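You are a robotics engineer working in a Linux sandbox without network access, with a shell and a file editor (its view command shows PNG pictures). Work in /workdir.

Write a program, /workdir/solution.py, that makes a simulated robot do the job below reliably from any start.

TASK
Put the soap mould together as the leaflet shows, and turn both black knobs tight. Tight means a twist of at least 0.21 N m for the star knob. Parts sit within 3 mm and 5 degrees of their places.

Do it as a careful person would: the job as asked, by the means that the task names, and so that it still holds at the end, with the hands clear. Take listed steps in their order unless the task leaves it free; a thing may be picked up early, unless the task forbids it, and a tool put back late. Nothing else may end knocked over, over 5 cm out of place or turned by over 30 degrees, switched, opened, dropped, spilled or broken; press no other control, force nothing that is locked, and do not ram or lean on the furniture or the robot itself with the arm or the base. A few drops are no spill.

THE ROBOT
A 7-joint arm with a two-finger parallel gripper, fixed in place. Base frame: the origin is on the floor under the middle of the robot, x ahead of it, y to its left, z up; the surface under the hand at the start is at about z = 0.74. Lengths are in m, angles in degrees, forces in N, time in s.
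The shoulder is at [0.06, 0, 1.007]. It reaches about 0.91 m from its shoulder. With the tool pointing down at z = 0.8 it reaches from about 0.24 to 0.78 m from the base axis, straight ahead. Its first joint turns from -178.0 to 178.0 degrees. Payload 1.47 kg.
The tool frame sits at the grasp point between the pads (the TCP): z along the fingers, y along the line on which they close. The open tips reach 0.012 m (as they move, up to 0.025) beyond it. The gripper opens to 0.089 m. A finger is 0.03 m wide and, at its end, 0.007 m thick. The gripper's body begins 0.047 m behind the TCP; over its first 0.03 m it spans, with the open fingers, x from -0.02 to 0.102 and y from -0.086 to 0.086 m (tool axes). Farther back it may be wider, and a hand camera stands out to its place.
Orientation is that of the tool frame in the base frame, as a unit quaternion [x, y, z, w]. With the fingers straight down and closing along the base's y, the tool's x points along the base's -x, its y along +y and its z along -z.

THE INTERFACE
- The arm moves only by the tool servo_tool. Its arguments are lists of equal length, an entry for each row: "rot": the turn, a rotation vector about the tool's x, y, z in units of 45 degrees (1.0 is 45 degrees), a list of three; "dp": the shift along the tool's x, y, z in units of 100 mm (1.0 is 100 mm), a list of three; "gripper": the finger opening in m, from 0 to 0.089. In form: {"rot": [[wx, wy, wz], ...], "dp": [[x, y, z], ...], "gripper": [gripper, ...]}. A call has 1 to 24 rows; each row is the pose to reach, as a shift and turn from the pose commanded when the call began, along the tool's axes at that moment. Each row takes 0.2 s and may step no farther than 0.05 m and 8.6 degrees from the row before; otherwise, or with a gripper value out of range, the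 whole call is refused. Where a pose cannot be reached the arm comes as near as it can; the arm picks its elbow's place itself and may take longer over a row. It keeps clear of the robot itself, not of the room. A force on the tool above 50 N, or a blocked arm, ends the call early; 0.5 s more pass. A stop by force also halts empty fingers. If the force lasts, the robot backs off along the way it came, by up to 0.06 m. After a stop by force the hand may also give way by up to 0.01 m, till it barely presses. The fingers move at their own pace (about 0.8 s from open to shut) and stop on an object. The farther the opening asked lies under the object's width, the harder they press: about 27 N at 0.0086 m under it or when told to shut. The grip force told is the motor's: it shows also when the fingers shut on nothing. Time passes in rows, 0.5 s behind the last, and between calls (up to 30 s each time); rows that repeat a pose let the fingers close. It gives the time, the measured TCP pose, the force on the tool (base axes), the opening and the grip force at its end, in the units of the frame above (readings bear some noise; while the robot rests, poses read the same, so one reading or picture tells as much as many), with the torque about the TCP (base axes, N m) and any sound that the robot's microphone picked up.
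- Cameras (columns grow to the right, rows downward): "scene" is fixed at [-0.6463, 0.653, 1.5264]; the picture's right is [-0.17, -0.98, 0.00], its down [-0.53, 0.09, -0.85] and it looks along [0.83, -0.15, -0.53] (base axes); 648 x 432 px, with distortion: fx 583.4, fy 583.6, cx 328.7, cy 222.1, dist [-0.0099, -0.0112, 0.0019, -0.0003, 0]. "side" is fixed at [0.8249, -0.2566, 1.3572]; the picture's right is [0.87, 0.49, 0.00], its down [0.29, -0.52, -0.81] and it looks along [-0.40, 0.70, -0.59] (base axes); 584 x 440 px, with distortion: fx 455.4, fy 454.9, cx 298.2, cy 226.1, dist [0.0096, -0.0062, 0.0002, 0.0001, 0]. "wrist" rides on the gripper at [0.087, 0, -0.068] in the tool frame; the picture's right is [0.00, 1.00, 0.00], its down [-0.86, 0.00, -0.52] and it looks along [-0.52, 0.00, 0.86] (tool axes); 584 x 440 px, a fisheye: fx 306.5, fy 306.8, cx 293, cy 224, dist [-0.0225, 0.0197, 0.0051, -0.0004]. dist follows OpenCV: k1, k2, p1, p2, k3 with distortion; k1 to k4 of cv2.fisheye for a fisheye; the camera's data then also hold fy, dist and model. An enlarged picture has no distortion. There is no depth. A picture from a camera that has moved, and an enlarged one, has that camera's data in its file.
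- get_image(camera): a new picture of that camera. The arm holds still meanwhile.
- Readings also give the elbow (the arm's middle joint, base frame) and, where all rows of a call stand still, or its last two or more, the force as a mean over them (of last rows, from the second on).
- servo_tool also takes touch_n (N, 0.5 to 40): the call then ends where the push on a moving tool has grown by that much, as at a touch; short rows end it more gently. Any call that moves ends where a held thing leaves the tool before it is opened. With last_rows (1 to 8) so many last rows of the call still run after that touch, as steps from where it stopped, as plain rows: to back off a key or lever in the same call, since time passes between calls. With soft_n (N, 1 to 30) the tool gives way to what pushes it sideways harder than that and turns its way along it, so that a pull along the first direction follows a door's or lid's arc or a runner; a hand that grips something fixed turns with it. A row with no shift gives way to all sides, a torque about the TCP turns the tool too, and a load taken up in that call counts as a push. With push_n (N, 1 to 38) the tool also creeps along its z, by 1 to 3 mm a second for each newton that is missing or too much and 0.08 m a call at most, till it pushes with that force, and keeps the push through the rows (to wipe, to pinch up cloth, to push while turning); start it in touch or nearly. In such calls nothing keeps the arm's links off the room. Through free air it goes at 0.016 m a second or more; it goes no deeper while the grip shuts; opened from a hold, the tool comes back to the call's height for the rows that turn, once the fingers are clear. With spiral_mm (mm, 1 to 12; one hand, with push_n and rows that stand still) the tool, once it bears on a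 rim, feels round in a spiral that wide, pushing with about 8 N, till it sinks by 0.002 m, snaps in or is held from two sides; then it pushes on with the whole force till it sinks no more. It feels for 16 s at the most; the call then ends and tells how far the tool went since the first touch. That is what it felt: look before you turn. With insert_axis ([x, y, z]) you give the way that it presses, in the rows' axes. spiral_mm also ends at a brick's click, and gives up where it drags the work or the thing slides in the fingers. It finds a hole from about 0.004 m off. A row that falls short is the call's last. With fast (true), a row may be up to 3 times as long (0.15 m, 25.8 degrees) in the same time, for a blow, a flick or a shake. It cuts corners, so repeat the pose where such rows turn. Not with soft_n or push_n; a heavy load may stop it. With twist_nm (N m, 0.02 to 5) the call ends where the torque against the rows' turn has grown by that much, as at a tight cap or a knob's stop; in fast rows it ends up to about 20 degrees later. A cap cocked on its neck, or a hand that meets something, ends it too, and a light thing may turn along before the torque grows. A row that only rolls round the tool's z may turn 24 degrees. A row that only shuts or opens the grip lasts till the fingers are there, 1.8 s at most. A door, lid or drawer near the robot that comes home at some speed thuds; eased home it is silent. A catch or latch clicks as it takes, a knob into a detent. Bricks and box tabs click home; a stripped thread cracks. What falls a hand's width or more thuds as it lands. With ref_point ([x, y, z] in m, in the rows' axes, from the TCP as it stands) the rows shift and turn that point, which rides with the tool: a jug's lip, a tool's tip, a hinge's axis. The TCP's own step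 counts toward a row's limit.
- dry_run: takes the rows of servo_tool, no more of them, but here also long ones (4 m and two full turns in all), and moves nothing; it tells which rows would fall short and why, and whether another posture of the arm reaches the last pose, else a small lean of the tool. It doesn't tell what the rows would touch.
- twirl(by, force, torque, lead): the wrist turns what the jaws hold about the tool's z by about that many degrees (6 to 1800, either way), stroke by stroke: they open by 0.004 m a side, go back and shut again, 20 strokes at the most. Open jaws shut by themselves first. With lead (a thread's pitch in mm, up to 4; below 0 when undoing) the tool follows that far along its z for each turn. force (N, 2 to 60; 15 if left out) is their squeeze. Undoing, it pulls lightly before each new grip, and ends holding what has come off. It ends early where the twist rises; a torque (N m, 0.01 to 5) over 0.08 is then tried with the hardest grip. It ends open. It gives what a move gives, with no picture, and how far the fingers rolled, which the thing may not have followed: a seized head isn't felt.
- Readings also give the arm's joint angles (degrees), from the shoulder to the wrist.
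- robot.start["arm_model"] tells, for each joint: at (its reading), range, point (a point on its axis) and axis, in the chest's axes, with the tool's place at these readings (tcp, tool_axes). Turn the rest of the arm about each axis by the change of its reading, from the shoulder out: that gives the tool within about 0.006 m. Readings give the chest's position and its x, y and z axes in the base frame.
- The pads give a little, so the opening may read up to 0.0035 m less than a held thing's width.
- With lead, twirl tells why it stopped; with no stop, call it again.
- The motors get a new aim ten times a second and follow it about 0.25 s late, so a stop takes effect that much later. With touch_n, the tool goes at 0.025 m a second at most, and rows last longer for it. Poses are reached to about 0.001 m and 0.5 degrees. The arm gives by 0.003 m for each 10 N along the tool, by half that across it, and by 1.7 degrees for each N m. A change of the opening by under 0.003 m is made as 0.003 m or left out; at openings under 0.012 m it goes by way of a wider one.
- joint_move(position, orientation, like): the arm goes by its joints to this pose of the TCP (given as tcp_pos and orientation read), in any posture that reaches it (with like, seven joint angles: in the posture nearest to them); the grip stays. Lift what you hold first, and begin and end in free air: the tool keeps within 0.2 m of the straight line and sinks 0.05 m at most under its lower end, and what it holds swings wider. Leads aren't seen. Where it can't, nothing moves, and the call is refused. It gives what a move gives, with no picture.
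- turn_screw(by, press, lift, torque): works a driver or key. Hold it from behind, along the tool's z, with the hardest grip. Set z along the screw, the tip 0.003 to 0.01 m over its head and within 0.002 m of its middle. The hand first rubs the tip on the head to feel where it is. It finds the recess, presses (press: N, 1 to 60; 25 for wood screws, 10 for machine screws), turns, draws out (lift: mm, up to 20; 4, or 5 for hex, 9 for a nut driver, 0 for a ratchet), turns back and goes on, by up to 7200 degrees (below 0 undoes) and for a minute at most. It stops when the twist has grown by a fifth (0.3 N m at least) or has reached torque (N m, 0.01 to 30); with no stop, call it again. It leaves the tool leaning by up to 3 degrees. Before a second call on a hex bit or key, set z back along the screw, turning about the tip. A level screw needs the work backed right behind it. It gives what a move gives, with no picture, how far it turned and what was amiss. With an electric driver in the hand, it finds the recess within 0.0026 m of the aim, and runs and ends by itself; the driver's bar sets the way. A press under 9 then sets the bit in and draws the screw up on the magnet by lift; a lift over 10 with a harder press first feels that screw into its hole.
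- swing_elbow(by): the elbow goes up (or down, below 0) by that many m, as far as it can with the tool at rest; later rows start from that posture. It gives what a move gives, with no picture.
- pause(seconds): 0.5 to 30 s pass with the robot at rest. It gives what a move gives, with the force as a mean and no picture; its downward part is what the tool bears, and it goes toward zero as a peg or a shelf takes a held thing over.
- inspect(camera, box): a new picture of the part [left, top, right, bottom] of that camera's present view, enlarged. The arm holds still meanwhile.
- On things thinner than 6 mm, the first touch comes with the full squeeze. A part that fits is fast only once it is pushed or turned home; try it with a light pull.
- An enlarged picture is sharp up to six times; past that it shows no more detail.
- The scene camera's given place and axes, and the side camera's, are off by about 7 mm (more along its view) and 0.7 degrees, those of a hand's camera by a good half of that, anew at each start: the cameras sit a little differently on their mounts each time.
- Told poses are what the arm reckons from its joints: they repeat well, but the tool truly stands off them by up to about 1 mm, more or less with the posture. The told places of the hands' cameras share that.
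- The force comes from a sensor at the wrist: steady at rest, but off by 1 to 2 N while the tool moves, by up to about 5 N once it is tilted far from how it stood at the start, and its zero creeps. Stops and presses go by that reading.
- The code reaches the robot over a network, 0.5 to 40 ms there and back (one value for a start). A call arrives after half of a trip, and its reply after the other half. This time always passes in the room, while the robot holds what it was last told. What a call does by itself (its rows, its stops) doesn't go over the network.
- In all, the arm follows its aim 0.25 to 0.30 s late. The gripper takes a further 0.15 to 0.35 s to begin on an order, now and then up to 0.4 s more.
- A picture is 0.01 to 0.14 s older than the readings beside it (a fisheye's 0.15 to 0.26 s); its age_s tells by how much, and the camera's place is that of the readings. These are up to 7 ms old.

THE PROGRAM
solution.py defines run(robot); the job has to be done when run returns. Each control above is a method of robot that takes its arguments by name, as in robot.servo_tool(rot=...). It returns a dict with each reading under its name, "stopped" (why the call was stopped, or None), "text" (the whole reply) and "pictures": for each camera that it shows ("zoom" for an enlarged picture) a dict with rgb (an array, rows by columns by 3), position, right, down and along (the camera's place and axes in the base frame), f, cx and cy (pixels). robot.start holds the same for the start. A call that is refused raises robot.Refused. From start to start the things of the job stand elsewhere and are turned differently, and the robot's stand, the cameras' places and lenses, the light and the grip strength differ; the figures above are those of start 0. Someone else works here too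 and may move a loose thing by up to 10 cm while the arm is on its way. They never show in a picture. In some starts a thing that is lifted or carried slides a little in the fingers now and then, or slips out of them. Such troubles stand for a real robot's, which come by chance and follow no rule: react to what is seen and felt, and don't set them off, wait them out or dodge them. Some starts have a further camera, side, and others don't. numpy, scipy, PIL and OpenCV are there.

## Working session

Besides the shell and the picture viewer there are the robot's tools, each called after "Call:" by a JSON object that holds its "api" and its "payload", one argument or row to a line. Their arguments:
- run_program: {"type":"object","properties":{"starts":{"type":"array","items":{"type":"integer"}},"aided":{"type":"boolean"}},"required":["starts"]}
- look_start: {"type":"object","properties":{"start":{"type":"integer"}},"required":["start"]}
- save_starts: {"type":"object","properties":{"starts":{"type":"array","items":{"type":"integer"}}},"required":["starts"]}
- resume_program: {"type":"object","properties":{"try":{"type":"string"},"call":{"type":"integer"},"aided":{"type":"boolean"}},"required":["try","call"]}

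Start 0 reads:
clock: 0.0
tcp_pos: [0.4402, 0.1416, 1.0271]
orientation: [0.0, 1.0, 0.0, 0.0]
wrist_force: [0.0, 0.0, 0.0]
ft_torque: [0.0, 0.0, 0.0]
gripper_width: 0.0888
grasp_force: 0.0
joint angles: [94.3, -33.5, -59.0, 120.1, -28.8, 80.0, -134.5]
elbow: [0.1149, -0.1349, 1.266]
chest position: [-0.0002, -0.0, 1.0071]
chest axes: [[1.0, 0.0002, 0.0], [-0.0002, 1.0, 0.0], [0.0, 0.0, 1.0]]
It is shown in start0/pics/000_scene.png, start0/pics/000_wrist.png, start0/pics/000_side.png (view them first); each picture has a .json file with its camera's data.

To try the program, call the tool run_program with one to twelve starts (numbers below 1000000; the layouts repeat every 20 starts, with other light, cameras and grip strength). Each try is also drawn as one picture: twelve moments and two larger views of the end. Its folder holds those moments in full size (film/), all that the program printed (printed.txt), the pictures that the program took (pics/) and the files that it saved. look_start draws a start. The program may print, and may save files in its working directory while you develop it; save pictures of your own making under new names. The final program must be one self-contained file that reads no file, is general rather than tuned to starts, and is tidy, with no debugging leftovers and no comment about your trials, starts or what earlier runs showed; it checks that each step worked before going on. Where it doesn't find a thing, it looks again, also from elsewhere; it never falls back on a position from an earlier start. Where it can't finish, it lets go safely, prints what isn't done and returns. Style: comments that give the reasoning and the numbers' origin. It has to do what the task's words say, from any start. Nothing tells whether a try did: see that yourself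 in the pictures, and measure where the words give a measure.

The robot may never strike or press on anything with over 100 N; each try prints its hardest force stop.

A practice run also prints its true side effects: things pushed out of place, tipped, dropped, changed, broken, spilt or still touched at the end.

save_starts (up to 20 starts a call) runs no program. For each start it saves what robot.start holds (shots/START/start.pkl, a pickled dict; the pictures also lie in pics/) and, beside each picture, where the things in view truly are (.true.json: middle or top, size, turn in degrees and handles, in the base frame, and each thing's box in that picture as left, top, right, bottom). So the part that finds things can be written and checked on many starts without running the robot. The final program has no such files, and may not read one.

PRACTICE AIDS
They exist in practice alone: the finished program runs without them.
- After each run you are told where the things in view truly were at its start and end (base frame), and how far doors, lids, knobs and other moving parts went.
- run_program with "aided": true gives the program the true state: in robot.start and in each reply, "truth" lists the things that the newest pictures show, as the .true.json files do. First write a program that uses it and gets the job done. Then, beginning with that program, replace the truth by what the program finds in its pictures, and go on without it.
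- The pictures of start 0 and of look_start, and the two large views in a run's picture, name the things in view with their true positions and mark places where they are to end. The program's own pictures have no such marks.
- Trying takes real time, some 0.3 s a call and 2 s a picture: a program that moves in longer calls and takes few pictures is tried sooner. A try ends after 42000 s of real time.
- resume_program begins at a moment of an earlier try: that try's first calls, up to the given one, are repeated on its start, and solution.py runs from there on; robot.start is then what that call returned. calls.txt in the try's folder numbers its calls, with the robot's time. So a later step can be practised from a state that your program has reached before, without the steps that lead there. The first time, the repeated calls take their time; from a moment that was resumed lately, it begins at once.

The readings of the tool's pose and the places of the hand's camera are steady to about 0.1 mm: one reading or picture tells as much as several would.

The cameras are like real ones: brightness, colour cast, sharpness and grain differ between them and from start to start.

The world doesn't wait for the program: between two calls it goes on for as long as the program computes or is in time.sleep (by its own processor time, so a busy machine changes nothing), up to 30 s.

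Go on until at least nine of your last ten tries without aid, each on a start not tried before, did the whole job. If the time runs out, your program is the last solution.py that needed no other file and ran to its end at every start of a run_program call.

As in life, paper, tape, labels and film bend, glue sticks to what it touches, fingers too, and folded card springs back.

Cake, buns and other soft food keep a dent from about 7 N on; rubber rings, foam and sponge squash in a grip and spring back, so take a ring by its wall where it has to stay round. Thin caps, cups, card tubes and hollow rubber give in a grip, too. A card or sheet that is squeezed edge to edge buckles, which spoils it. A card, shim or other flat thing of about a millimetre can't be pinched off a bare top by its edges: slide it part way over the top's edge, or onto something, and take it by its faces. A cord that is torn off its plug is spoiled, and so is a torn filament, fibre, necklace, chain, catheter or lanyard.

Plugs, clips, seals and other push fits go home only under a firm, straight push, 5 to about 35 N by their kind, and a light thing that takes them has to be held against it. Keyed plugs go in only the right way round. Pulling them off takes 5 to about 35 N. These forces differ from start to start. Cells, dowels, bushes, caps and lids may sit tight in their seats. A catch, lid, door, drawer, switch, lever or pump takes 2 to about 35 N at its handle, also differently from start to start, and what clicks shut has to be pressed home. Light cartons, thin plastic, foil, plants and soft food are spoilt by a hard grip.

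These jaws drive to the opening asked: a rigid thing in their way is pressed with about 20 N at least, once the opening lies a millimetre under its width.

```bash
cd /workdir && ls -laR . | head -50 && cat start0/pics/*.json
```

```text
.:
total 16
drwxr-xr-x  4 agent agent 4096 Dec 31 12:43 .
drwxr-xr-x 22 root  root  4096 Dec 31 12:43 ..
drwxr-xr-x  2 agent agent 4096 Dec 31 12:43 pics
drwxr-xr-x  3 agent agent 4096 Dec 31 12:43 start0

./pics:
total 8
drwxr-xr-x 2 agent agent 4096 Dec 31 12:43 .
drwxr-xr-x 4 agent agent 4096 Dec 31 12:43 ..

./start0:
total 12
drwxr-xr-x 3 agent agent 4096 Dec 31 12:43 .
drwxr-xr-x 4 agent agent 4096 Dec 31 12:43 ..
drwxr-xr-x 2 agent agent 4096 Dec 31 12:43 pics

./start0/pics:
total 1248
drwxr-xr-x 2 agent agent   4096 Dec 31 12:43 .
drwxr-xr-x 3 agent agent   4096 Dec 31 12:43 ..
-rw-r--r-- 1 agent agent    278 Jan  1  1970 000_scene.json
-rw-r--r-- 1 agent agent 445413 Jan  1  1970 000_scene.png
-rw-r--r-- 1 agent agent    275 Jan  1  1970 000_side.json
-rw-r--r-- 1 agent agent 385464 Jan  1  1970 000_side.png
-rw-r--r-- 1 agent agent    271 Jan  1  1970 000_wrist.json
-rw-r--r-- 1 agent agent 421814 Jan  1  1970 000_wrist.png
{"position": [-0.6463, 0.653, 1.5264], "right": [-0.1735, -0.9848, 0.0], "down": [-0.5253, 0.0925, -0.8459], "along": [0.833, -0.1467, -0.5334], "f": 583.4, "cx": 328.7, "cy": 222.1, "fy": 583.6, "dist": [-0.0099, -0.0112, 0.0019, -0.0003, 0], "model": "radial", "age_s": 0.091}{"position": [0.8249, -0.2566, 1.3572], "right": [0.8694, 0.4942, 0.0], "down": [0.2927, -0.515, -0.8057], "along": [-0.3981, 0.7004, -0.5924], "f": 455.4, "cx": 298.2, "cy": 226.1, "fy": 454.9, "dist": [0.0096, -0.0062, 0.0002, 0.0001, 0], "model": "radial", "age_s": 0.069}{"position": [0.3533, 0.1419, 1.0941], "right": [-0.0, 1.0,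 -0.0002], "down": [0.8556, 0.0001, 0.5176], "along": [0.5176, -0.0001, -0.8556], "f": 306.5, "cx": 293.0, "cy": 224.0, "fy": 306.8, "dist": [-0.0225, 0.0197, 0.0051, -0.0004], "model": "fisheye", "age_s": 0.215}
```

View /workdir/start0/pics/000_scene.png

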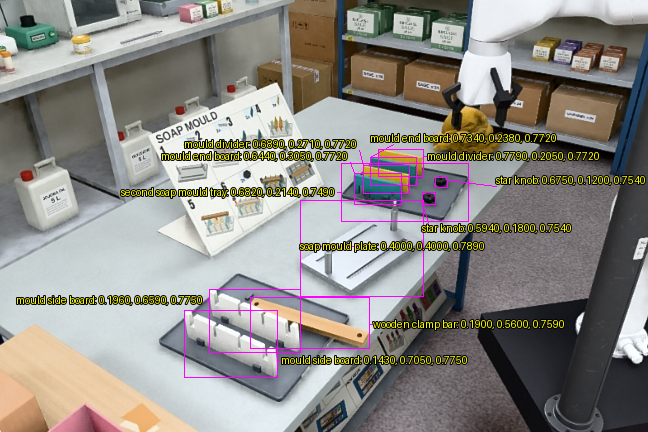

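View /workdir/start0/pics/000_wrist.png

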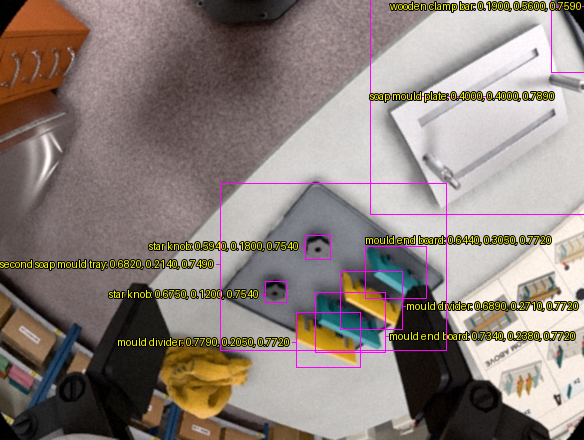

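View /workdir/start0/pics/000_side.png

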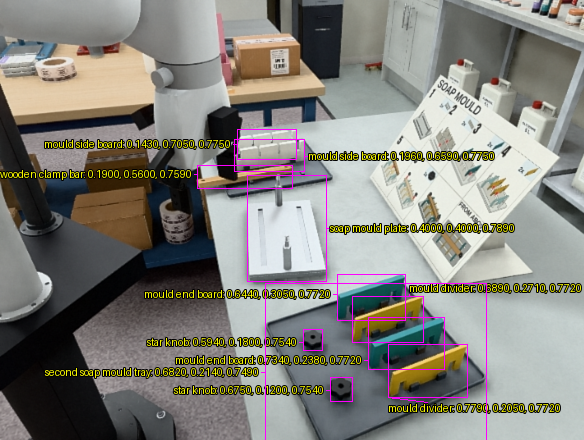

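Call:
{"api": "save_starts", "payload": {
  "starts": [0,1,2,3,4,5,6,7,8,9,10,11,12,13,14,15,16,17,18,19]
}}

```text
shots/0: start.pkl, pics/000_scene.true.json, pics/000_wrist.true.json, pics/000_side.true.json
shots/1: start.pkl, pics/000_scene.true.json, pics/000_wrist.true.json, pics/000_side.true.json
shots/2: start.pkl, pics/000_scene.true.json, pics/000_wrist.true.json, pics/000_side.true.json
shots/3: start.pkl, pics/000_scene.true.json, pics/000_wrist.true.json, pics/000_side.true.json
shots/4: start.pkl, pics/000_scene.true.json, pics/000_wrist.true.json, pics/000_side.true.json
shots/5: start.pkl, pics/000_scene.true.json, pics/000_wrist.true.json, pics/000_side.true.json
shots/6: start.pkl, pics/000_scene.true.json, pics/000_wrist.true.json, pics/000_side.true.json
shots/7: start.pkl, pics/000_scene.true.json, pics/000_wrist.true.json, pics/000_side.true.json
shots/8: start.pkl, pics/000_scene.true.json, pics/000_wrist.true.json, pics/000_side.true.json
shots/9: start.pkl, pics/000_scene.true.json, pics/000_wrist.true.json, pics/000_side.true.json
shots/10: start.pkl, pics/000_scene.true.json, pics/000_wrist.true.json, pics/000_side.true.json
shots/11: start.pkl, pics/000_scene.true.json, pics/000_wrist.true.json, pics/000_side.true.json
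shots/12: start.pkl, pics/000_scene.true.json, pics/000_wrist.true.json, pics/000_side.true.json
shots/13: start.pkl, pics/000_scene.true.json, pics/000_wrist.true.json, pics/000_side.true.json
shots/14: start.pkl, pics/000_scene.true.json, pics/000_wrist.true.json, pics/000_side.true.json
shots/15: start.pkl, pics/000_scene.true.json, pics/000_wrist.true.json, pics/000_side.true.json
shots/16: start.pkl, pics/000_scene.true.json, pics/000_wrist.true.json, pics/000_side.true.json
shots/17: start.pkl, pics/000_scene.true.json, pics/000_wrist.true.json, pics/000_side.true.json
shots/18: start.pkl, pics/000_scene.true.json, pics/000_wrist.true.json, pics/000_side.true.json
shots/19: start.pkl, pics/000_scene.true.json, pics/000_wrist.true.json, pics/000_side.true.json
```

```bash
cd /workdir && nproc && free -g && python3 -c "import cv2, scipy, numpy; print(cv2.__version__, scipy.__version__, numpy.__version__)"; python3 --version; pip list 2>/dev/null
```

```text
2
               total        used        free      shared  buff/cache   available
Mem:               3           0           3           0           0           3
Swap:              0           0           0
4.12.0 1.16.1 2.3.5
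Python 3.13.15
```

```bash
cd /workdir && ls shots/0 shots/0/pics && cat shots/0/pics/000_scene.true.json && python3 -c "
import pickle
d=pickle.load(open('shots/0/start.pkl','rb'))
for k,v in d.items():
    if k=='pictures':
        for c,p in v.items(): print(c,{a:(b.shape if a=='rgb' else b) for a,b in p.items()})
    else: print(k,':',v)
"
```

```text
shots/0:
pics
start.pkl

shots/0/pics:
000_scene.json
000_scene.png
000_scene.true.json
000_side.json
000_side.png
000_side.true.json
000_wrist.json
000_wrist.png
000_wrist.true.json
{"time_s": 0.0, "things": [{"name": "soap mould plate", "centre": [0.4, 0.4, 0.789], "size": [0.25, 0.15, 0.099], "yaw": 126.0, "tilt": 0, "foot_top_z": [0.74, 0.839], "box": [300, 200, 423, 296]}, {"name": "mould side board", "centre": [0.143, 0.705, 0.775], "size": [0.2, 0.01, 0.061], "yaw": 49.0, "tilt": 0, "foot_top_z": [0.745, 0.806], "box": [184, 310, 277, 377]}, {"name": "mould end board", "centre": [0.644, 0.305, 0.772], "size": [0.13, 0.01, 0.055], "yaw": 53.0, "tilt": 0, "foot_top_z": [0.745, 0.8], "box": [354, 173, 401, 204]}, {"name": "mould divider", "centre": [0.689, 0.271, 0.772], "size": [0.13, 0.005, 0.055], "yaw": 53.0, "tilt": 0, "foot_top_z": [0.745, 0.8], "box": [363, 165, 409, 193]}, {"name": "mould side board", "centre": [0.196, 0.659, 0.775], "size": [0.2, 0.01, 0.061], "yaw": 49.0, "tilt": 0, "foot_top_z": [0.745, 0.806], "box": [209, 289, 300, 352]}, {"name": "mould end board", "centre": [0.734, 0.238, 0.772], "size": [0.13, 0.01, 0.055], "yaw": 53.0, "tilt": 0, "foot_top_z": [0.745, 0.8], "box": [370, 157, 416, 185]}, {"name": "mould divider", "centre": [0.779, 0.205, 0.772], "size": [0.13, 0.005, 0.055], "yaw": 53.0, "tilt": 0, "foot_top_z": [0.745, 0.8], "box": [378, 149, 423, 176]}, {"name": "wooden clamp bar",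 "centre": [0.19, 0.56, 0.759], "size": [0.25, 0.028, 0.014], "yaw": 53.0, "tilt": 9, "foot_top_z": [0.745, 0.773], "box": [250, 297, 369, 348]}, {"name": "star knob", "centre": [0.594, 0.18, 0.754], "size": [0.032, 0.031, 0.018], "yaw": -37.0, "tilt": 0, "foot_top_z": [0.745, 0.763], "box": [422, 192, 435, 204]}, {"name": "star knob", "centre": [0.675, 0.12, 0.754], "size": [0.032, 0.031, 0.018], "yaw": -37.0, "tilt": 0, "foot_top_z": [0.745, 0.763], "box": [435, 177, 447, 187]}, {"name": "second soap mould tray", "centre": [0.682, 0.214, 0.749], "size": [0.24, 0.28, 0.019], "yaw": -37.0, "tilt": 0, "foot_top_z": [0.74, 0.759], "box": [341, 163, 468, 221]}]}stopped : None
text : clock: 0.0
tcp_pos: [0.4402, 0.1416, 1.0271]
orientation: [0.0, 1.0, 0.0, 0.0]
wrist_force: [0.0, 0.0, 0.0]
ft_torque: [0.0, 0.0, 0.0]
gripper_width: 0.0888
grasp_force: 0.0
joint angles: [94.3, -33.5, -59.0, 120.1, -28.8, 80.0, -134.5]
elbow: [0.1149, -0.1349, 1.266]
chest position: [-0.0002, -0.0, 1.0071]
chest axes: [[1.0, 0.0002, 0.0], [-0.0002, 1.0, 0.0], [0.0, 0.0, 1.0]]
clock : 0.0
tcp_pos : [0.4402, 0.1416, 1.0271]
orientation : [0.0, 1.0, 0.0, 0.0]
wrist_force : [0.0, 0.0, 0.0]
ft_torque : [0.0, 0.0, 0.0]
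gripper_width : 0.0888
grasp_force : 0.0
joint angles : [94.3, -33.5, -59.0, 120.1, -28.8, 80.0, -134.5]
elbow : [0.1149, -0.1349, 1.266]
chest position : [-0.0002, -0.0, 1.0071]
chest axes : [[1.0, 0.0002, 0.0], [-0.0002, 1.0, 0.0], [0.0, 0.0, 1.0]]
scene {'position': array([-0.6463,  0.653 ,  1.5264]), 'right': array([-0.1735, -0.9848,  0.    ]), 'down': array([-0.5253,  0.0925, -0.8459]), 'along': array([ 0.833 , -0.1467, -0.5334]), 'f': 583.4, 'cx': 328.7, 'cy': 222.1, 'fy': 583.6, 'dist': array([-0.0099, -0.0112,  0.0019, -0.0003,  0.    ]), 'model': 'radial', 'age_s': 0.091, 'rgb': (432, 648, 3)}
wrist {'position': array([0.3533, 0.1419, 1.0941]), 'right': array([-0.e+00,  1.e+00, -2.e-04]), 'down': array([8.556e-01, 1.000e-04, 5.176e-01]), 'along': array([ 5.176e-01, -1.000e-04, -8.556e-01]), 'f': 306.5, 'cx': 293.0, 'cy': 224.0, 'fy': 306.8, 'dist': array([-0.0225,  0.0197,  0.0051, -0.0004]), 'model': 'fisheye', 'age_s': 0.215, 'rgb': (440, 584, 3)}
side {'position': array([ 0.8249, -0.2566,  1.3572]), 'right': array([0.8694, 0.4942, 0.    ]), 'down': array([ 0.2927, -0.515 , -0.8057]), 'along': array([-0.3981,  0.7004, -0.5924]), 'f': 455.4, 'cx': 298.2, 'cy': 226.1, 'fy': 454.9, 'dist': array([ 0.0096, -0.0062,  0.0002,  0.0001,  0.    ]), 'model': 'radial', 'age_s': 0.069, 'rgb': (440, 584, 3)}
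arm_model : {'at': [94.35, -33.5, -59.05, 120.14, -28.78, 80.01, -134.51], 'range': [[-175.0, 175.0], [-116.0, 118.0], [-175.0, 175.0], [-3.0, 181.0], [-175.0, 175.0], [-95.0, 178.0], [-175.0, 175.0]], 'point': [[0.06, 0.0, 0.0], [0.06, 0.0, 0.0], [0.0723, -0.1613, 0.2443], [0.1154, -0.1354, 0.2592], [0.3867, 0.0875, 0.2668], [0.3867, 0.0875, 0.2668], [0.4401, 0.1416, 0.1698]], 'axis': [[0.0, 0.0, 1.0], [-0.9971, -0.0758, 0.0], [0.0418, -0.5504, 0.8339], [-0.5671, 0.6741, 0.4733], [0.6904, 0.7024, -0.1732], [-0.7133, 0.7008, -0.001], [0.0009, -0.0005, -1.0]], 'slides': [False, False, False, False, False, False, False], 'tcp': [0.4402, 0.1416, 0.0201], 'tool_axes': [[-1.0, -0.0002, -0.0009], [-0.0002, 1.0, -0.0005], [0.0009, -0.0005, -1.0]]}
```

```bash
cd /workdir && mkdir -p tmp && python3 -c "
import pickle, numpy as np
from PIL import Image
for cam in ['scene','wrist']:
  for h in range(2):
    ims=[]
    for s in range(h*10,h*10+10):
        d=pickle.load(open(f'shots/{s}/start.pkl','rb'))
        im=Image.fromarray(d['pictures'][cam]['rgb']).resize((486,324))
        ims.append(np.array(im))
        if cam=='scene': print(s,d['tcp_pos'],d['orientation'],list(d['pictures']),d['pictures']['scene']['position'],d['pictures']['scene']['rgb'].shape,d['pictures']['wrist']['rgb'].shape,d['pictures']['wrist']['f'])
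    ims+= [ims[0]*0]*2
    Image.fromarray(np.vstack([np.hstack(ims[i*3:i*3+3]) for i in range(4)])).save(f'tmp/{cam}{h}.png')
"
```

```text
0 [0.4402, 0.1416, 1.0271] [0.0, 1.0, 0.0, 0.0] ['scene', 'wrist', 'side'] [-0.6463  0.653   1.5264] (432, 648, 3) (440, 584, 3) 306.5
1 [0.4101, 0.2138, 1.0769] [0.0, 1.0, 0.0, -0.001] ['scene', 'wrist', 'side'] [-0.253   0.4416  1.5689] (432, 648, 3) (440, 584, 3) 306.5
2 [0.4262, 0.3218, 1.0136] [0.0, 1.0, 0.0, 0.0] ['scene', 'wrist', 'side'] [-0.1953  0.6253  1.5988] (432, 648, 3) (440, 584, 3) 306.5
3 [0.4482, -0.1165, 0.9872] [0.0, 1.0, 0.0, 0.0] ['scene', 'wrist', 'side'] [0.1929 0.6305 1.4527] (432, 648, 3) (440, 584, 3) 306.5
4 [0.1859, 0.4375, 0.9875] [0.0, 1.0, 0.0, 0.0] ['scene', 'wrist', 'side'] [ 0.9542 -0.2769  1.4436] (432, 648, 3) (440, 584, 3) 306.5
5 [0.4543, -0.0886, 1.0269] [0.0, 1.0, 0.0, -0.001] ['scene', 'wrist', 'side'] [-0.5055  0.7889  1.6943] (432, 648, 3) (440, 584, 3) 306.5
6 [0.4609, -0.0451, 1.0352] [0.0, 1.0, 0.0, 0.0] ['scene', 'wrist', 'side'] [-0.215   0.4718  1.5442] (432, 648, 3) (440, 584, 3) 306.5
7 [0.2584, 0.2815, 1.0775] [0.0, 1.0, 0.0, 0.0] ['scene', 'wrist', 'side'] [-0.4082  0.4476  1.5134] (432, 648, 3) (440, 584, 3) 306.5
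8 [0.4094, -0.3431, 1.0368] [0.0, 1.0, 0.0, 0.0] ['scene', 'wrist', 'side'] [0.2715 0.4901 1.625 ] (432, 648, 3) (440, 584, 3) 306.5
9 [0.4486, 0.2902, 0.9972] [0.0, 1.0, 0.001, 0.0] ['scene', 'wrist', 'side'] [ 0.5653 -0.3188  1.6218] (432, 648, 3) (440, 584, 3) 306.5
10 [0.4218, 0.2761, 1.043] [0.0, 1.0, 0.0, 0.0] ['scene', 'wrist', 'side'] [ 0.1337 -0.4567  1.556 ] (432, 648, 3) (440, 584, 3) 306.5
11 [0.4439, -0.1316, 1.02] [0.0, 1.0, 0.0, 0.0] ['scene', 'wrist', 'side'] [0.0869 0.6519 1.4261] (432, 648, 3) (440, 584, 3) 306.5
12 [0.4532, 0.0947, 0.9985] [0.001, 1.0, 0.0, 0.0] ['scene', 'wrist', 'side'] [-0.2988  0.3752  1.3811] (432, 648, 3) (440, 584, 3) 306.5
13 [0.4602, -0.0485, 1.0389] [-0.002, 1.0, 0.0, 0.0] ['scene', 'wrist', 'side'] [-0.3746  0.6013  1.9451] (432, 648, 3) (440, 584, 3) 306.5
14 [0.1249, 0.3427, 1.0568] [-0.002, 1.0, 0.0, 0.001] ['scene', 'wrist', 'side'] [ 0.6417 -0.256   1.6536] (432, 648, 3) (440, 584, 3) 306.5
15 [0.0896, 0.4871, 1.0113] [0.0, 1.0, 0.0, 0.0] ['scene', 'wrist', 'side'] [ 0.5657 -0.3649  1.3726] (432, 648, 3) (440, 584, 3) 306.5
16 [0.4247, -0.2381, 1.0263] [0.0, 1.0, 0.0, 0.0] ['scene', 'wrist', 'side'] [0.1323 0.6869 1.4995] (432, 648, 3) (440, 584, 3) 306.5
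17 [0.3715, 0.1084, 1.0934] [0.001, 1.0, 0.0, 0.0] ['scene', 'wrist', 'side'] [-0.0483 -0.8078  1.8238] (432, 648, 3) (440, 584, 3) 306.5
18 [0.0483, 0.3798, 1.0709] [0.0, 1.0, 0.0, 0.0] ['scene', 'wrist', 'side'] [ 0.571  -0.035   1.6552] (432, 648, 3) (440, 584, 3) 306.5
19 [0.3645, 0.0454, 1.0866] [-0.001, 1.0, -0.002, 0.0] ['scene', 'wrist', 'side'] [ 0.2068 -0.4535  1.585 ] (432, 648, 3) (440, 584, 3) 306.5
```

View /workdir/tmp/scene0.png

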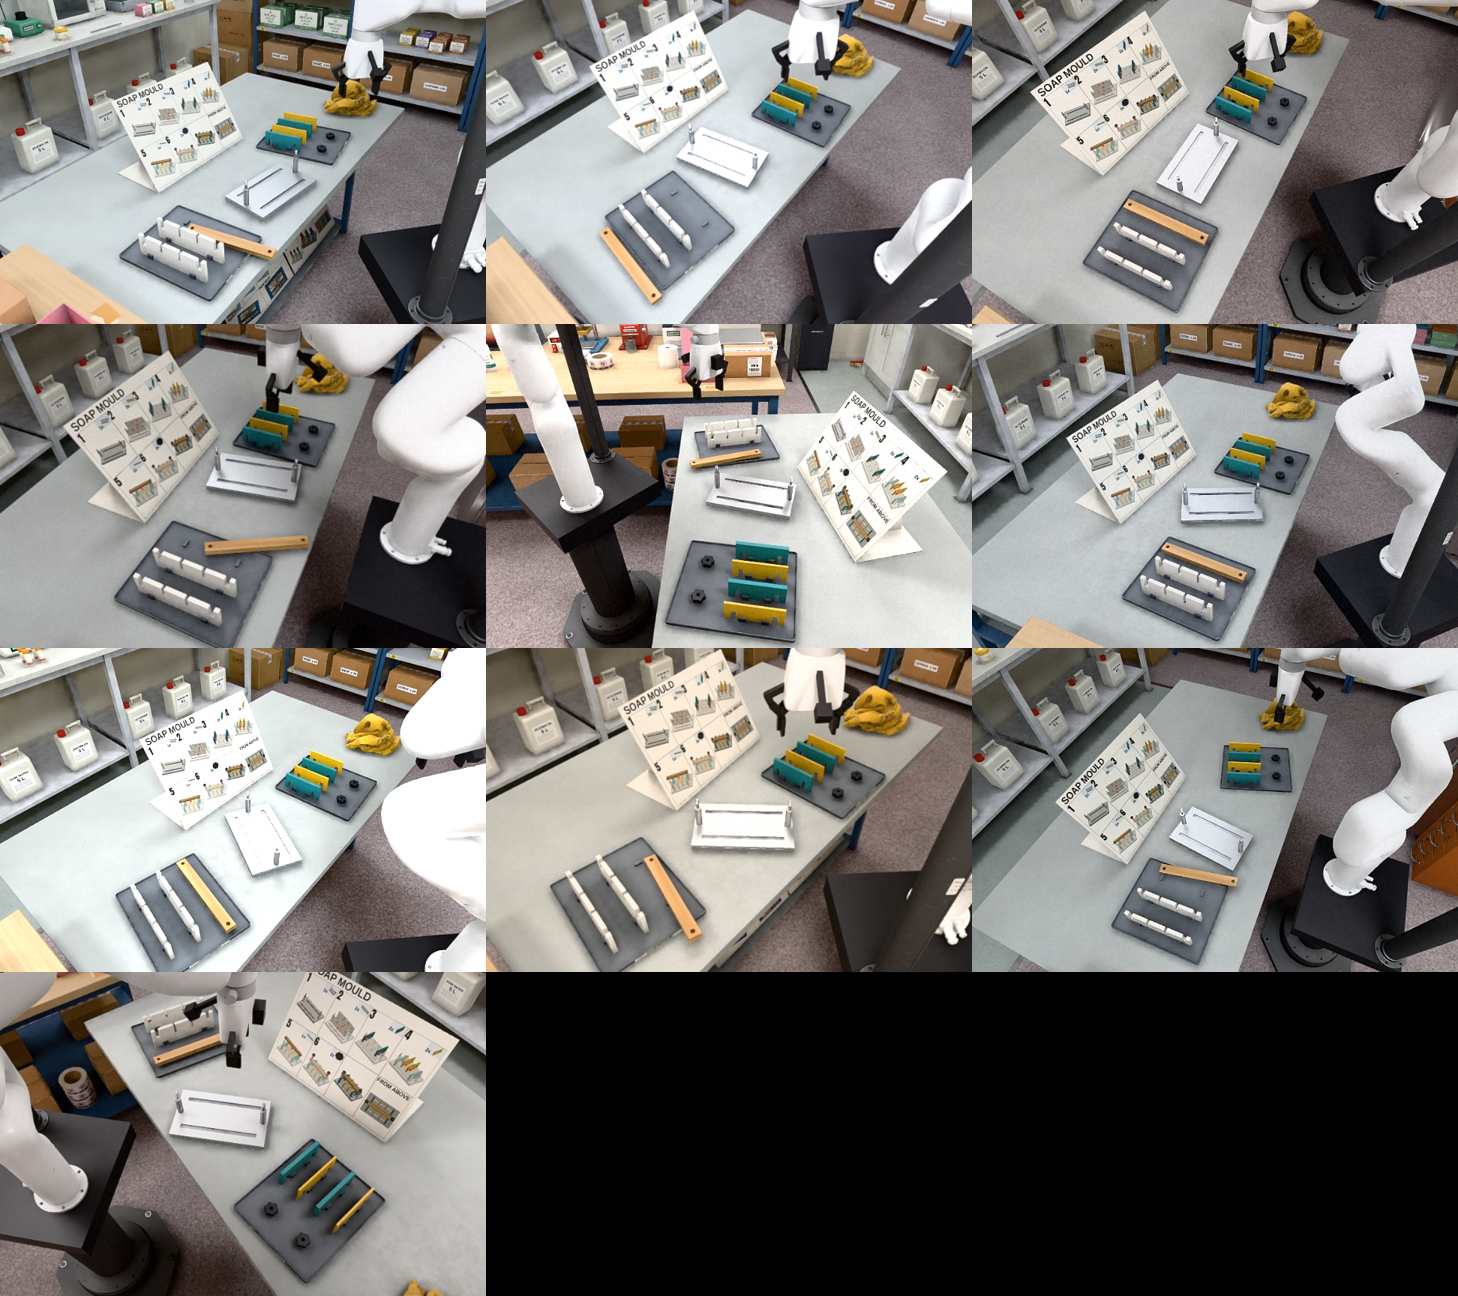

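View /workdir/tmp/scene1.png

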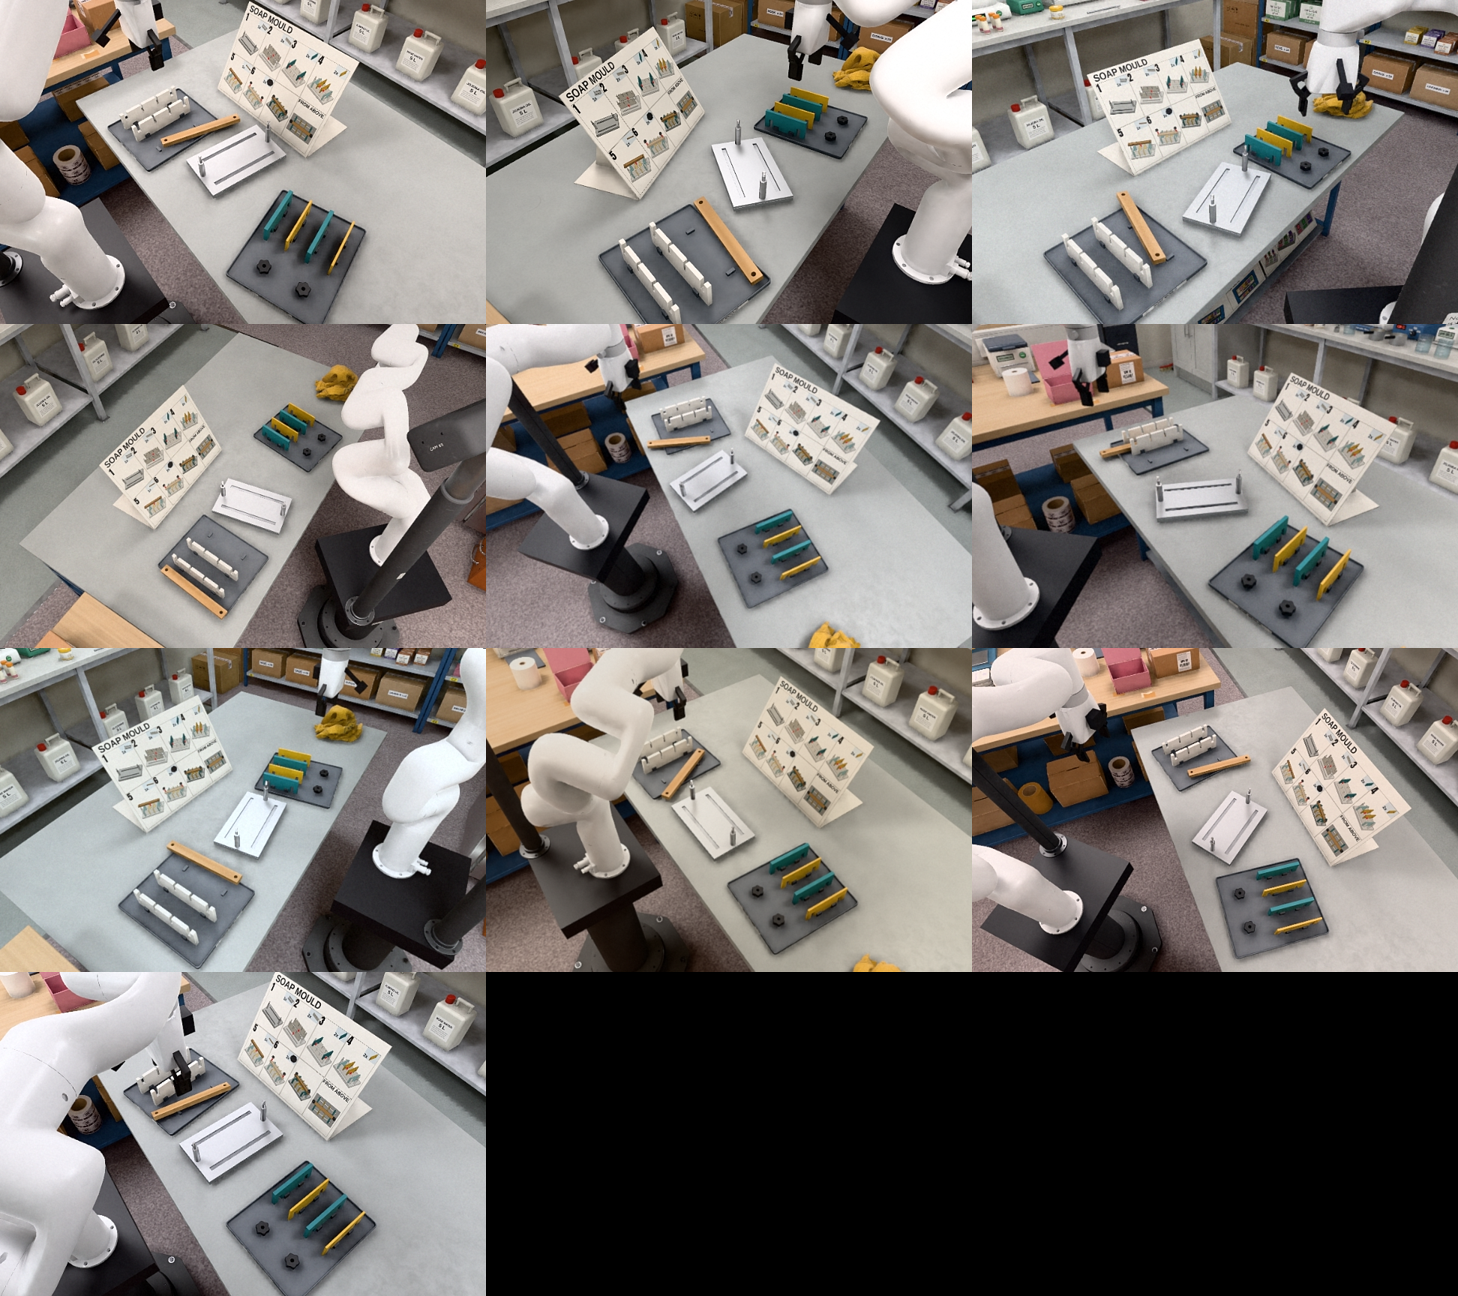

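View /workdir/tmp/wrist0.png

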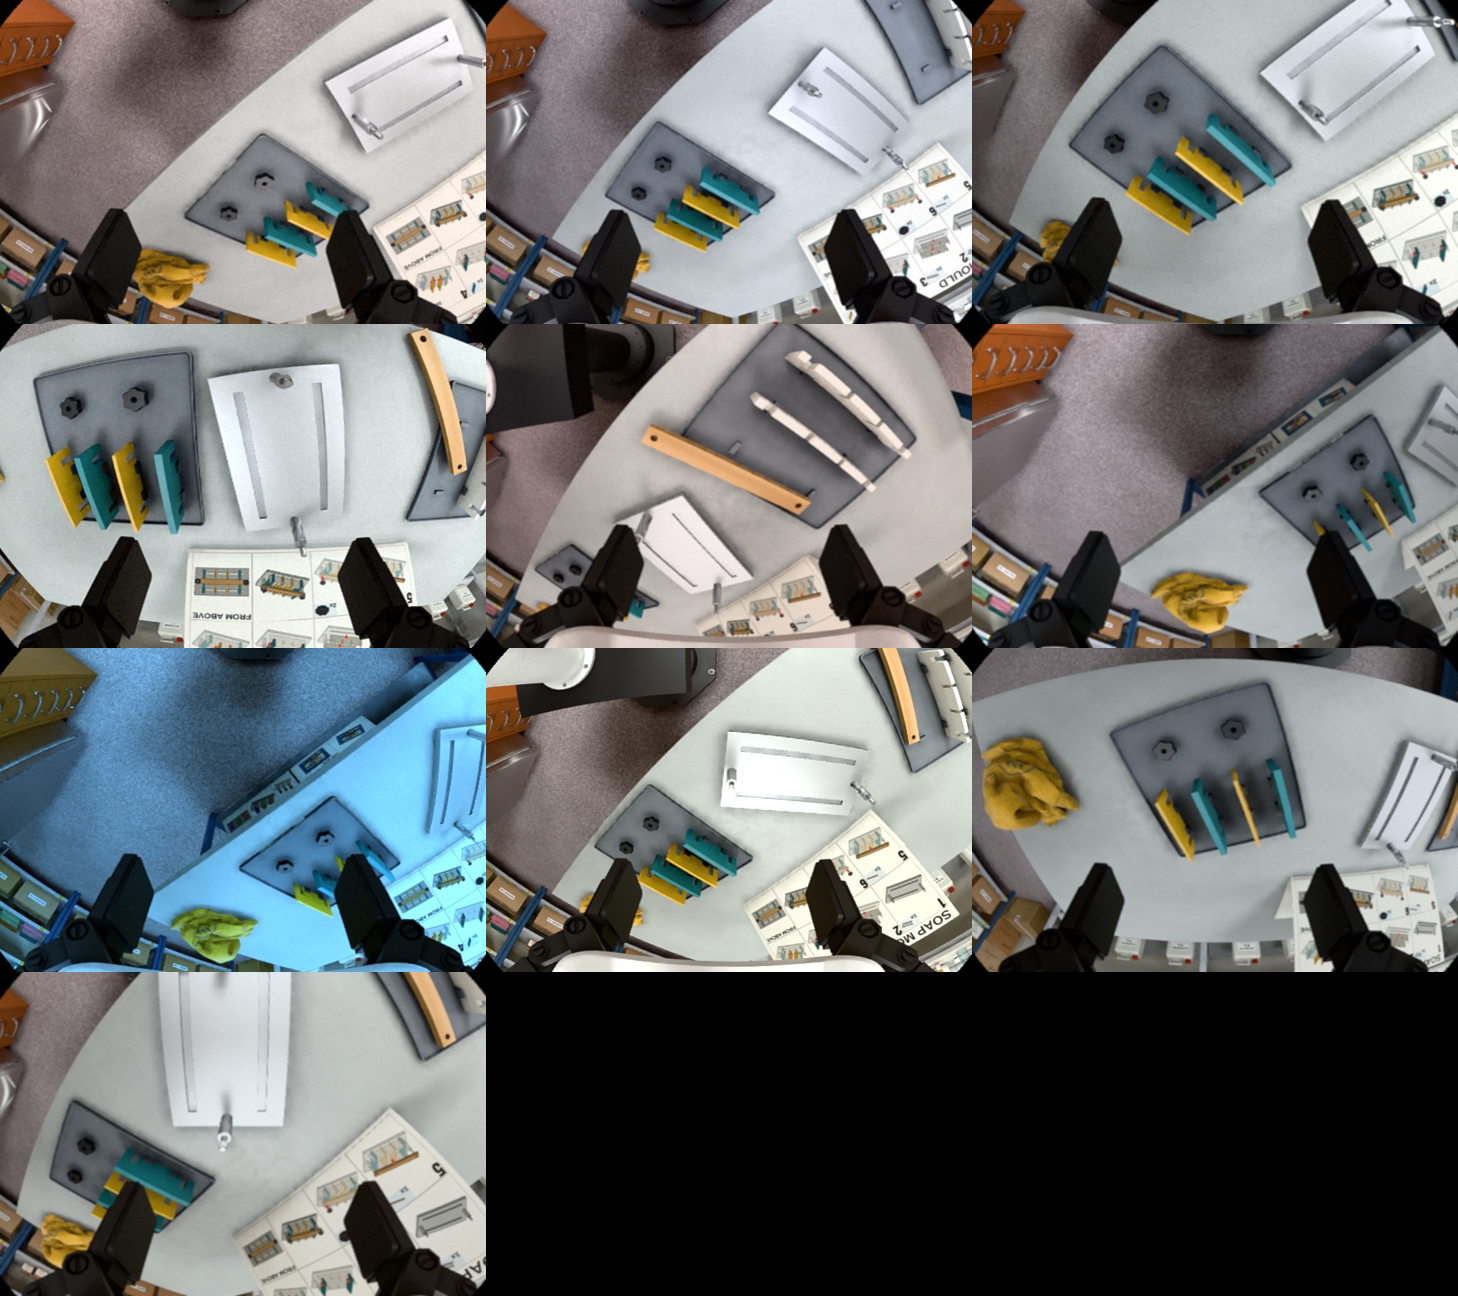

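```bash
cd /workdir && cat > tr.py <<'E'
import json,glob,numpy as np
def truth(s):
    out=[]
    for f in glob.glob(f'/workdir/shots/{s}/pics/*.true.json'):
        for t in json.load(open(f))['things']:
            if not any(o['name']==t['name'] and o['centre']==t['centre'] for o in out): out.append(t)
    return sorted(out,key=lambda t:t['name'])
E
python3 -c "
from tr import *
for s in range(20):
    T=truth(s)
    print(s,len(T))
    from collections import defaultdict
    D=defaultdict(list)
    for t in T: D[t['name']].append(t)
    for n,l in D.items():
        if s<3 or n in('soap mould plate',):
            print('   ',n,[(t['centre'],t['yaw'],t['tilt']) for t in l],l[0]['size'],l[0]['foot_top_z'])
    print('    r', [round(float(np.hypot(t['centre'][0]-0.06,t['centre'][1])),2) for t in T], [t['tilt'] for t in T if 'bar' in t['name']])
print(set((t['name'],tuple(t['size']),tuple(t['foot_top_z'])) for s in range(20) for t in truth(s)))
"
```

```text
0 11
    mould divider [([0.689, 0.271, 0.772], 53.0, 0), ([0.779, 0.205, 0.772], 53.0, 0)] [0.13, 0.005, 0.055] [0.745, 0.8]
    mould end board [([0.644, 0.305, 0.772], 53.0, 0), ([0.734, 0.238, 0.772], 53.0, 0)] [0.13, 0.01, 0.055] [0.745, 0.8]
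    mould side board [([0.143, 0.705, 0.775], 49.0, 0), ([0.196, 0.659, 0.775], 49.0, 0)] [0.2, 0.01, 0.061] [0.745, 0.806]
    second soap mould tray [([0.682, 0.214, 0.749], -37.0, 0)] [0.24, 0.28, 0.019] [0.74, 0.759]
    soap mould plate [([0.4, 0.4, 0.789], 126.0, 0)] [0.25, 0.15, 0.099] [0.74, 0.839]
    star knob [([0.594, 0.18, 0.754], -37.0, 0), ([0.675, 0.12, 0.754], -37.0, 0)] [0.032, 0.031, 0.018] [0.745, 0.763]
    wooden clamp bar [([0.19, 0.56, 0.759], 53.0, 9)] [0.25, 0.028, 0.014] [0.745, 0.773]
    r [0.68, 0.75, 0.66, 0.71, 0.71, 0.67, 0.66, 0.52, 0.56, 0.63, 0.57] [9]
1 11
    mould divider [([0.656, 0.178, 0.772], 51.0, 0), ([0.743, 0.107, 0.772], 51.0, 0)] [0.13, 0.005, 0.055] [0.745, 0.8]
    mould end board [([0.613, 0.214, 0.772], 51.0, 0), ([0.7, 0.143, 0.772], 51.0, 0)] [0.13, 0.01, 0.055] [0.745, 0.8]
    mould side board [([0.186, 0.64, 0.775], 38.0, 0), ([0.229, 0.585, 0.775], 38.0, 0)] [0.2, 0.01, 0.061] [0.745, 0.806]
    second soap mould tray [([0.647, 0.121, 0.749], -39.0, 0)] [0.24, 0.28, 0.019] [0.74, 0.759]
    soap mould plate [([0.457, 0.417, 0.789], -123.0, 0)] [0.25, 0.15, 0.099] [0.74, 0.839]
    star knob [([0.558, 0.091, 0.754], -39.0, 0), ([0.635, 0.028, 0.754], -39.0, 0)] [0.032, 0.031, 0.018] [0.745, 0.763]
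    wooden clamp bar [([0.126, 0.679, 0.747], -143.0, 0)] [0.25, 0.028, 0.014] [0.74, 0.754]
    r [0.62, 0.69, 0.59, 0.66, 0.65, 0.61, 0.6, 0.58, 0.51, 0.58, 0.68] [0]
2 12
    mould divider [([0.543, 0.315, 0.772], 43.0, 0), ([0.619, 0.233, 0.772], 43.0, 0)] [0.13, 0.005, 0.055] [0.745, 0.8]
    mould end board [([0.505, 0.356, 0.772], 43.0, 0), ([0.581, 0.274, 0.772], 43.0, 0)] [0.13, 0.01, 0.055] [0.745, 0.8]
    mould side board [([0.078, 0.752, 0.775], 48.0, 0), ([0.13, 0.705, 0.775], 48.0, 0)] [0.2, 0.01, 0.061] [0.745, 0.806]
    second soap mould tray [([0.526, 0.259, 0.749], -47.0, 0)] [0.24, 0.28, 0.019] [0.74, 0.759]
    soap mould leaflet [([0.594, 0.697, 0.873], -52.0, 0)] [0.42, 0.193, 0.265] [0.74, 1.005]
    soap mould plate [([0.352, 0.515, 0.789], -44.0, 0)] [0.25, 0.15, 0.099] [0.74, 0.839]
    star knob [([0.434, 0.241, 0.754], -47.0, 0), ([0.502, 0.168, 0.754], -47.0, 0)] [0.032, 0.031, 0.018] [0.745, 0.763]
    wooden clamp bar [([0.186, 0.655, 0.759], 48.0, 0)] [0.25, 0.028, 0.014] [0.752, 0.766]
    r [0.58, 0.61, 0.57, 0.59, 0.75, 0.71, 0.53, 0.88, 0.59, 0.44, 0.47, 0.67] [0]
3 12
    soap mould plate [([0.489, -0.061, 0.789], -170.0, 0)] [0.25, 0.15, 0.099] [0.74, 0.839]
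    r [0.54, 0.6, 0.51, 0.57, 0.56, 0.52, 0.51, 0.72, 0.43, 0.42, 0.48, 0.37] [8]
4 11
    soap mould plate [([0.441, 0.36, 0.789], -153.0, 0)] [0.25, 0.15, 0.099] [0.74, 0.839]
    r [0.56, 0.61, 0.65, 0.59, 0.63, 0.59, 0.56, 0.52, 0.48, 0.52, 0.48] [0]
5 11
    soap mould plate [([0.46, 0.387, 0.789], -110.0, 0)] [0.25, 0.15, 0.099] [0.74, 0.839]
    r [0.61, 0.66, 0.59, 0.63, 0.64, 0.6, 0.57, 0.56, 0.48, 0.53, 0.56] [0]
6 11
    soap mould plate [([0.504, 0.382, 0.789], 16.0, 0)] [0.25, 0.15, 0.099] [0.74, 0.839]
    r [0.71, 0.78, 0.68, 0.74, 0.7, 0.65, 0.69, 0.59, 0.59, 0.66, 0.61] [0]
7 11
    soap mould plate [([0.32, 0.399, 0.789], -95.0, 0)] [0.25, 0.15, 0.099] [0.74, 0.839]
    r [0.52, 0.57, 0.5, 0.54, 0.73, 0.68, 0.49, 0.48, 0.39, 0.44, 0.57] [3]
8 12
    soap mould plate [([0.506, 0.037, 0.789], -7.0, 0)] [0.25, 0.15, 0.099] [0.74, 0.839]
    r [0.54, 0.63, 0.5, 0.58, 0.59, 0.55, 0.53, 0.45, 0.45, 0.54, 0.46, 0.79] [12]
9 13
    soap mould plate [([0.404, 0.264, 0.789], 0.0, 0)] [0.25, 0.15, 0.099] [0.74, 0.839]
    r [0.58, 0.62, 0.7, 0.58, 0.66, 0.63, 0.58, 0.6, 0.81, 0.43, 0.51, 0.59, 0.54] [0]
10 12
    soap mould plate [([0.531, 0.077, 0.789], -5.0, 0)] [0.25, 0.15, 0.099] [0.74, 0.839]
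    r [0.5, 0.49, 0.57, 0.45, 0.53, 0.55, 0.51, 0.74, 0.48, 0.39, 0.47, 0.51] [5]
11 11
    soap mould plate [([0.513, -0.015, 0.789], 140.0, 0)] [0.25, 0.15, 0.099] [0.74, 0.839]
    r [0.55, 0.62, 0.52, 0.59, 0.57, 0.51, 0.53, 0.45, 0.44, 0.51, 0.42] [11]
12 11
    soap mould plate [([0.458, 0.305, 0.789], -26.0, 0)] [0.25, 0.15, 0.099] [0.74, 0.839]
    r [0.63, 0.7, 0.61, 0.66, 0.63, 0.59, 0.61, 0.5, 0.51, 0.58, 0.61] [10]
13 11
    soap mould plate [([0.336, 0.401, 0.789], -124.0, 0)] [0.25, 0.15, 0.099] [0.74, 0.839]
    r [0.61, 0.65, 0.6, 0.63, 0.63, 0.59, 0.57, 0.49, 0.48, 0.52, 0.66] [0]
14 11
    soap mould plate [([0.372, 0.318, 0.789], 58.0, 0)] [0.25, 0.15, 0.099] [0.74, 0.839]
    r [0.58, 0.64, 0.7, 0.62, 0.67, 0.63, 0.58, 0.45, 0.52, 0.57, 0.47] [0]
15 11
    soap mould plate [([0.392, 0.405, 0.789], 18.0, 0)] [0.25, 0.15, 0.099] [0.74, 0.839]
    r [0.69, 0.63, 0.7, 0.6, 0.66, 0.74, 0.69, 0.52, 0.51, 0.59, 0.66] [2]
16 12
    soap mould plate [([0.491, 0.103, 0.789], 98.0, 0)] [0.25, 0.15, 0.099] [0.74, 0.839]
    r [0.47, 0.54, 0.45, 0.5, 0.67, 0.61, 0.45, 0.44, 0.35, 0.42, 0.56, 0.71] [0]
17 11
    soap mould plate [([0.387, -0.056, 0.789], -89.0, 0)] [0.25, 0.15, 0.099] [0.74, 0.839]
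    r [0.44, 0.56, 0.63, 0.53, 0.6, 0.48, 0.44, 0.33, 0.45, 0.52, 0.4] [0]
18 10
    soap mould plate [([0.421, 0.462, 0.789], -101.0, 0)] [0.25, 0.15, 0.099] [0.74, 0.839]
    r [0.66, 0.69, 0.66, 0.67, 0.75, 0.72, 0.59, 0.53, 0.56, 0.73] [0]
19 11
    soap mould plate [([0.49, 0.052, 0.789], 3.0, 0)] [0.25, 0.15, 0.099] [0.74, 0.839]
    r [0.51, 0.53, 0.59, 0.5, 0.56, 0.55, 0.51, 0.43, 0.41, 0.47, 0.47] [16]Traceback (most recent call last):
  File "<string>", line 13, in <module>
    print(set((t['name'],tuple(t['size']),tuple(t['foot_top_z'])) for s in range(20) for t in truth(s)))
          ~~~^^^^^^^^^^^^^^^^^^^^^^^^^^^^^^^^^^^^^^^^^^^^^^^^^^^^^^^^^^^^^^^^^^^^^^^^^^^^^^^^^^^^^^^^^^
  File "<string>", line 13, in <genexpr>
    print(set((t['name'],tuple(t['size']),tuple(t['foot_top_z'])) for s in range(20) for t in truth(s)))
                               ~^^^^^^^^
KeyError: 'size'
```

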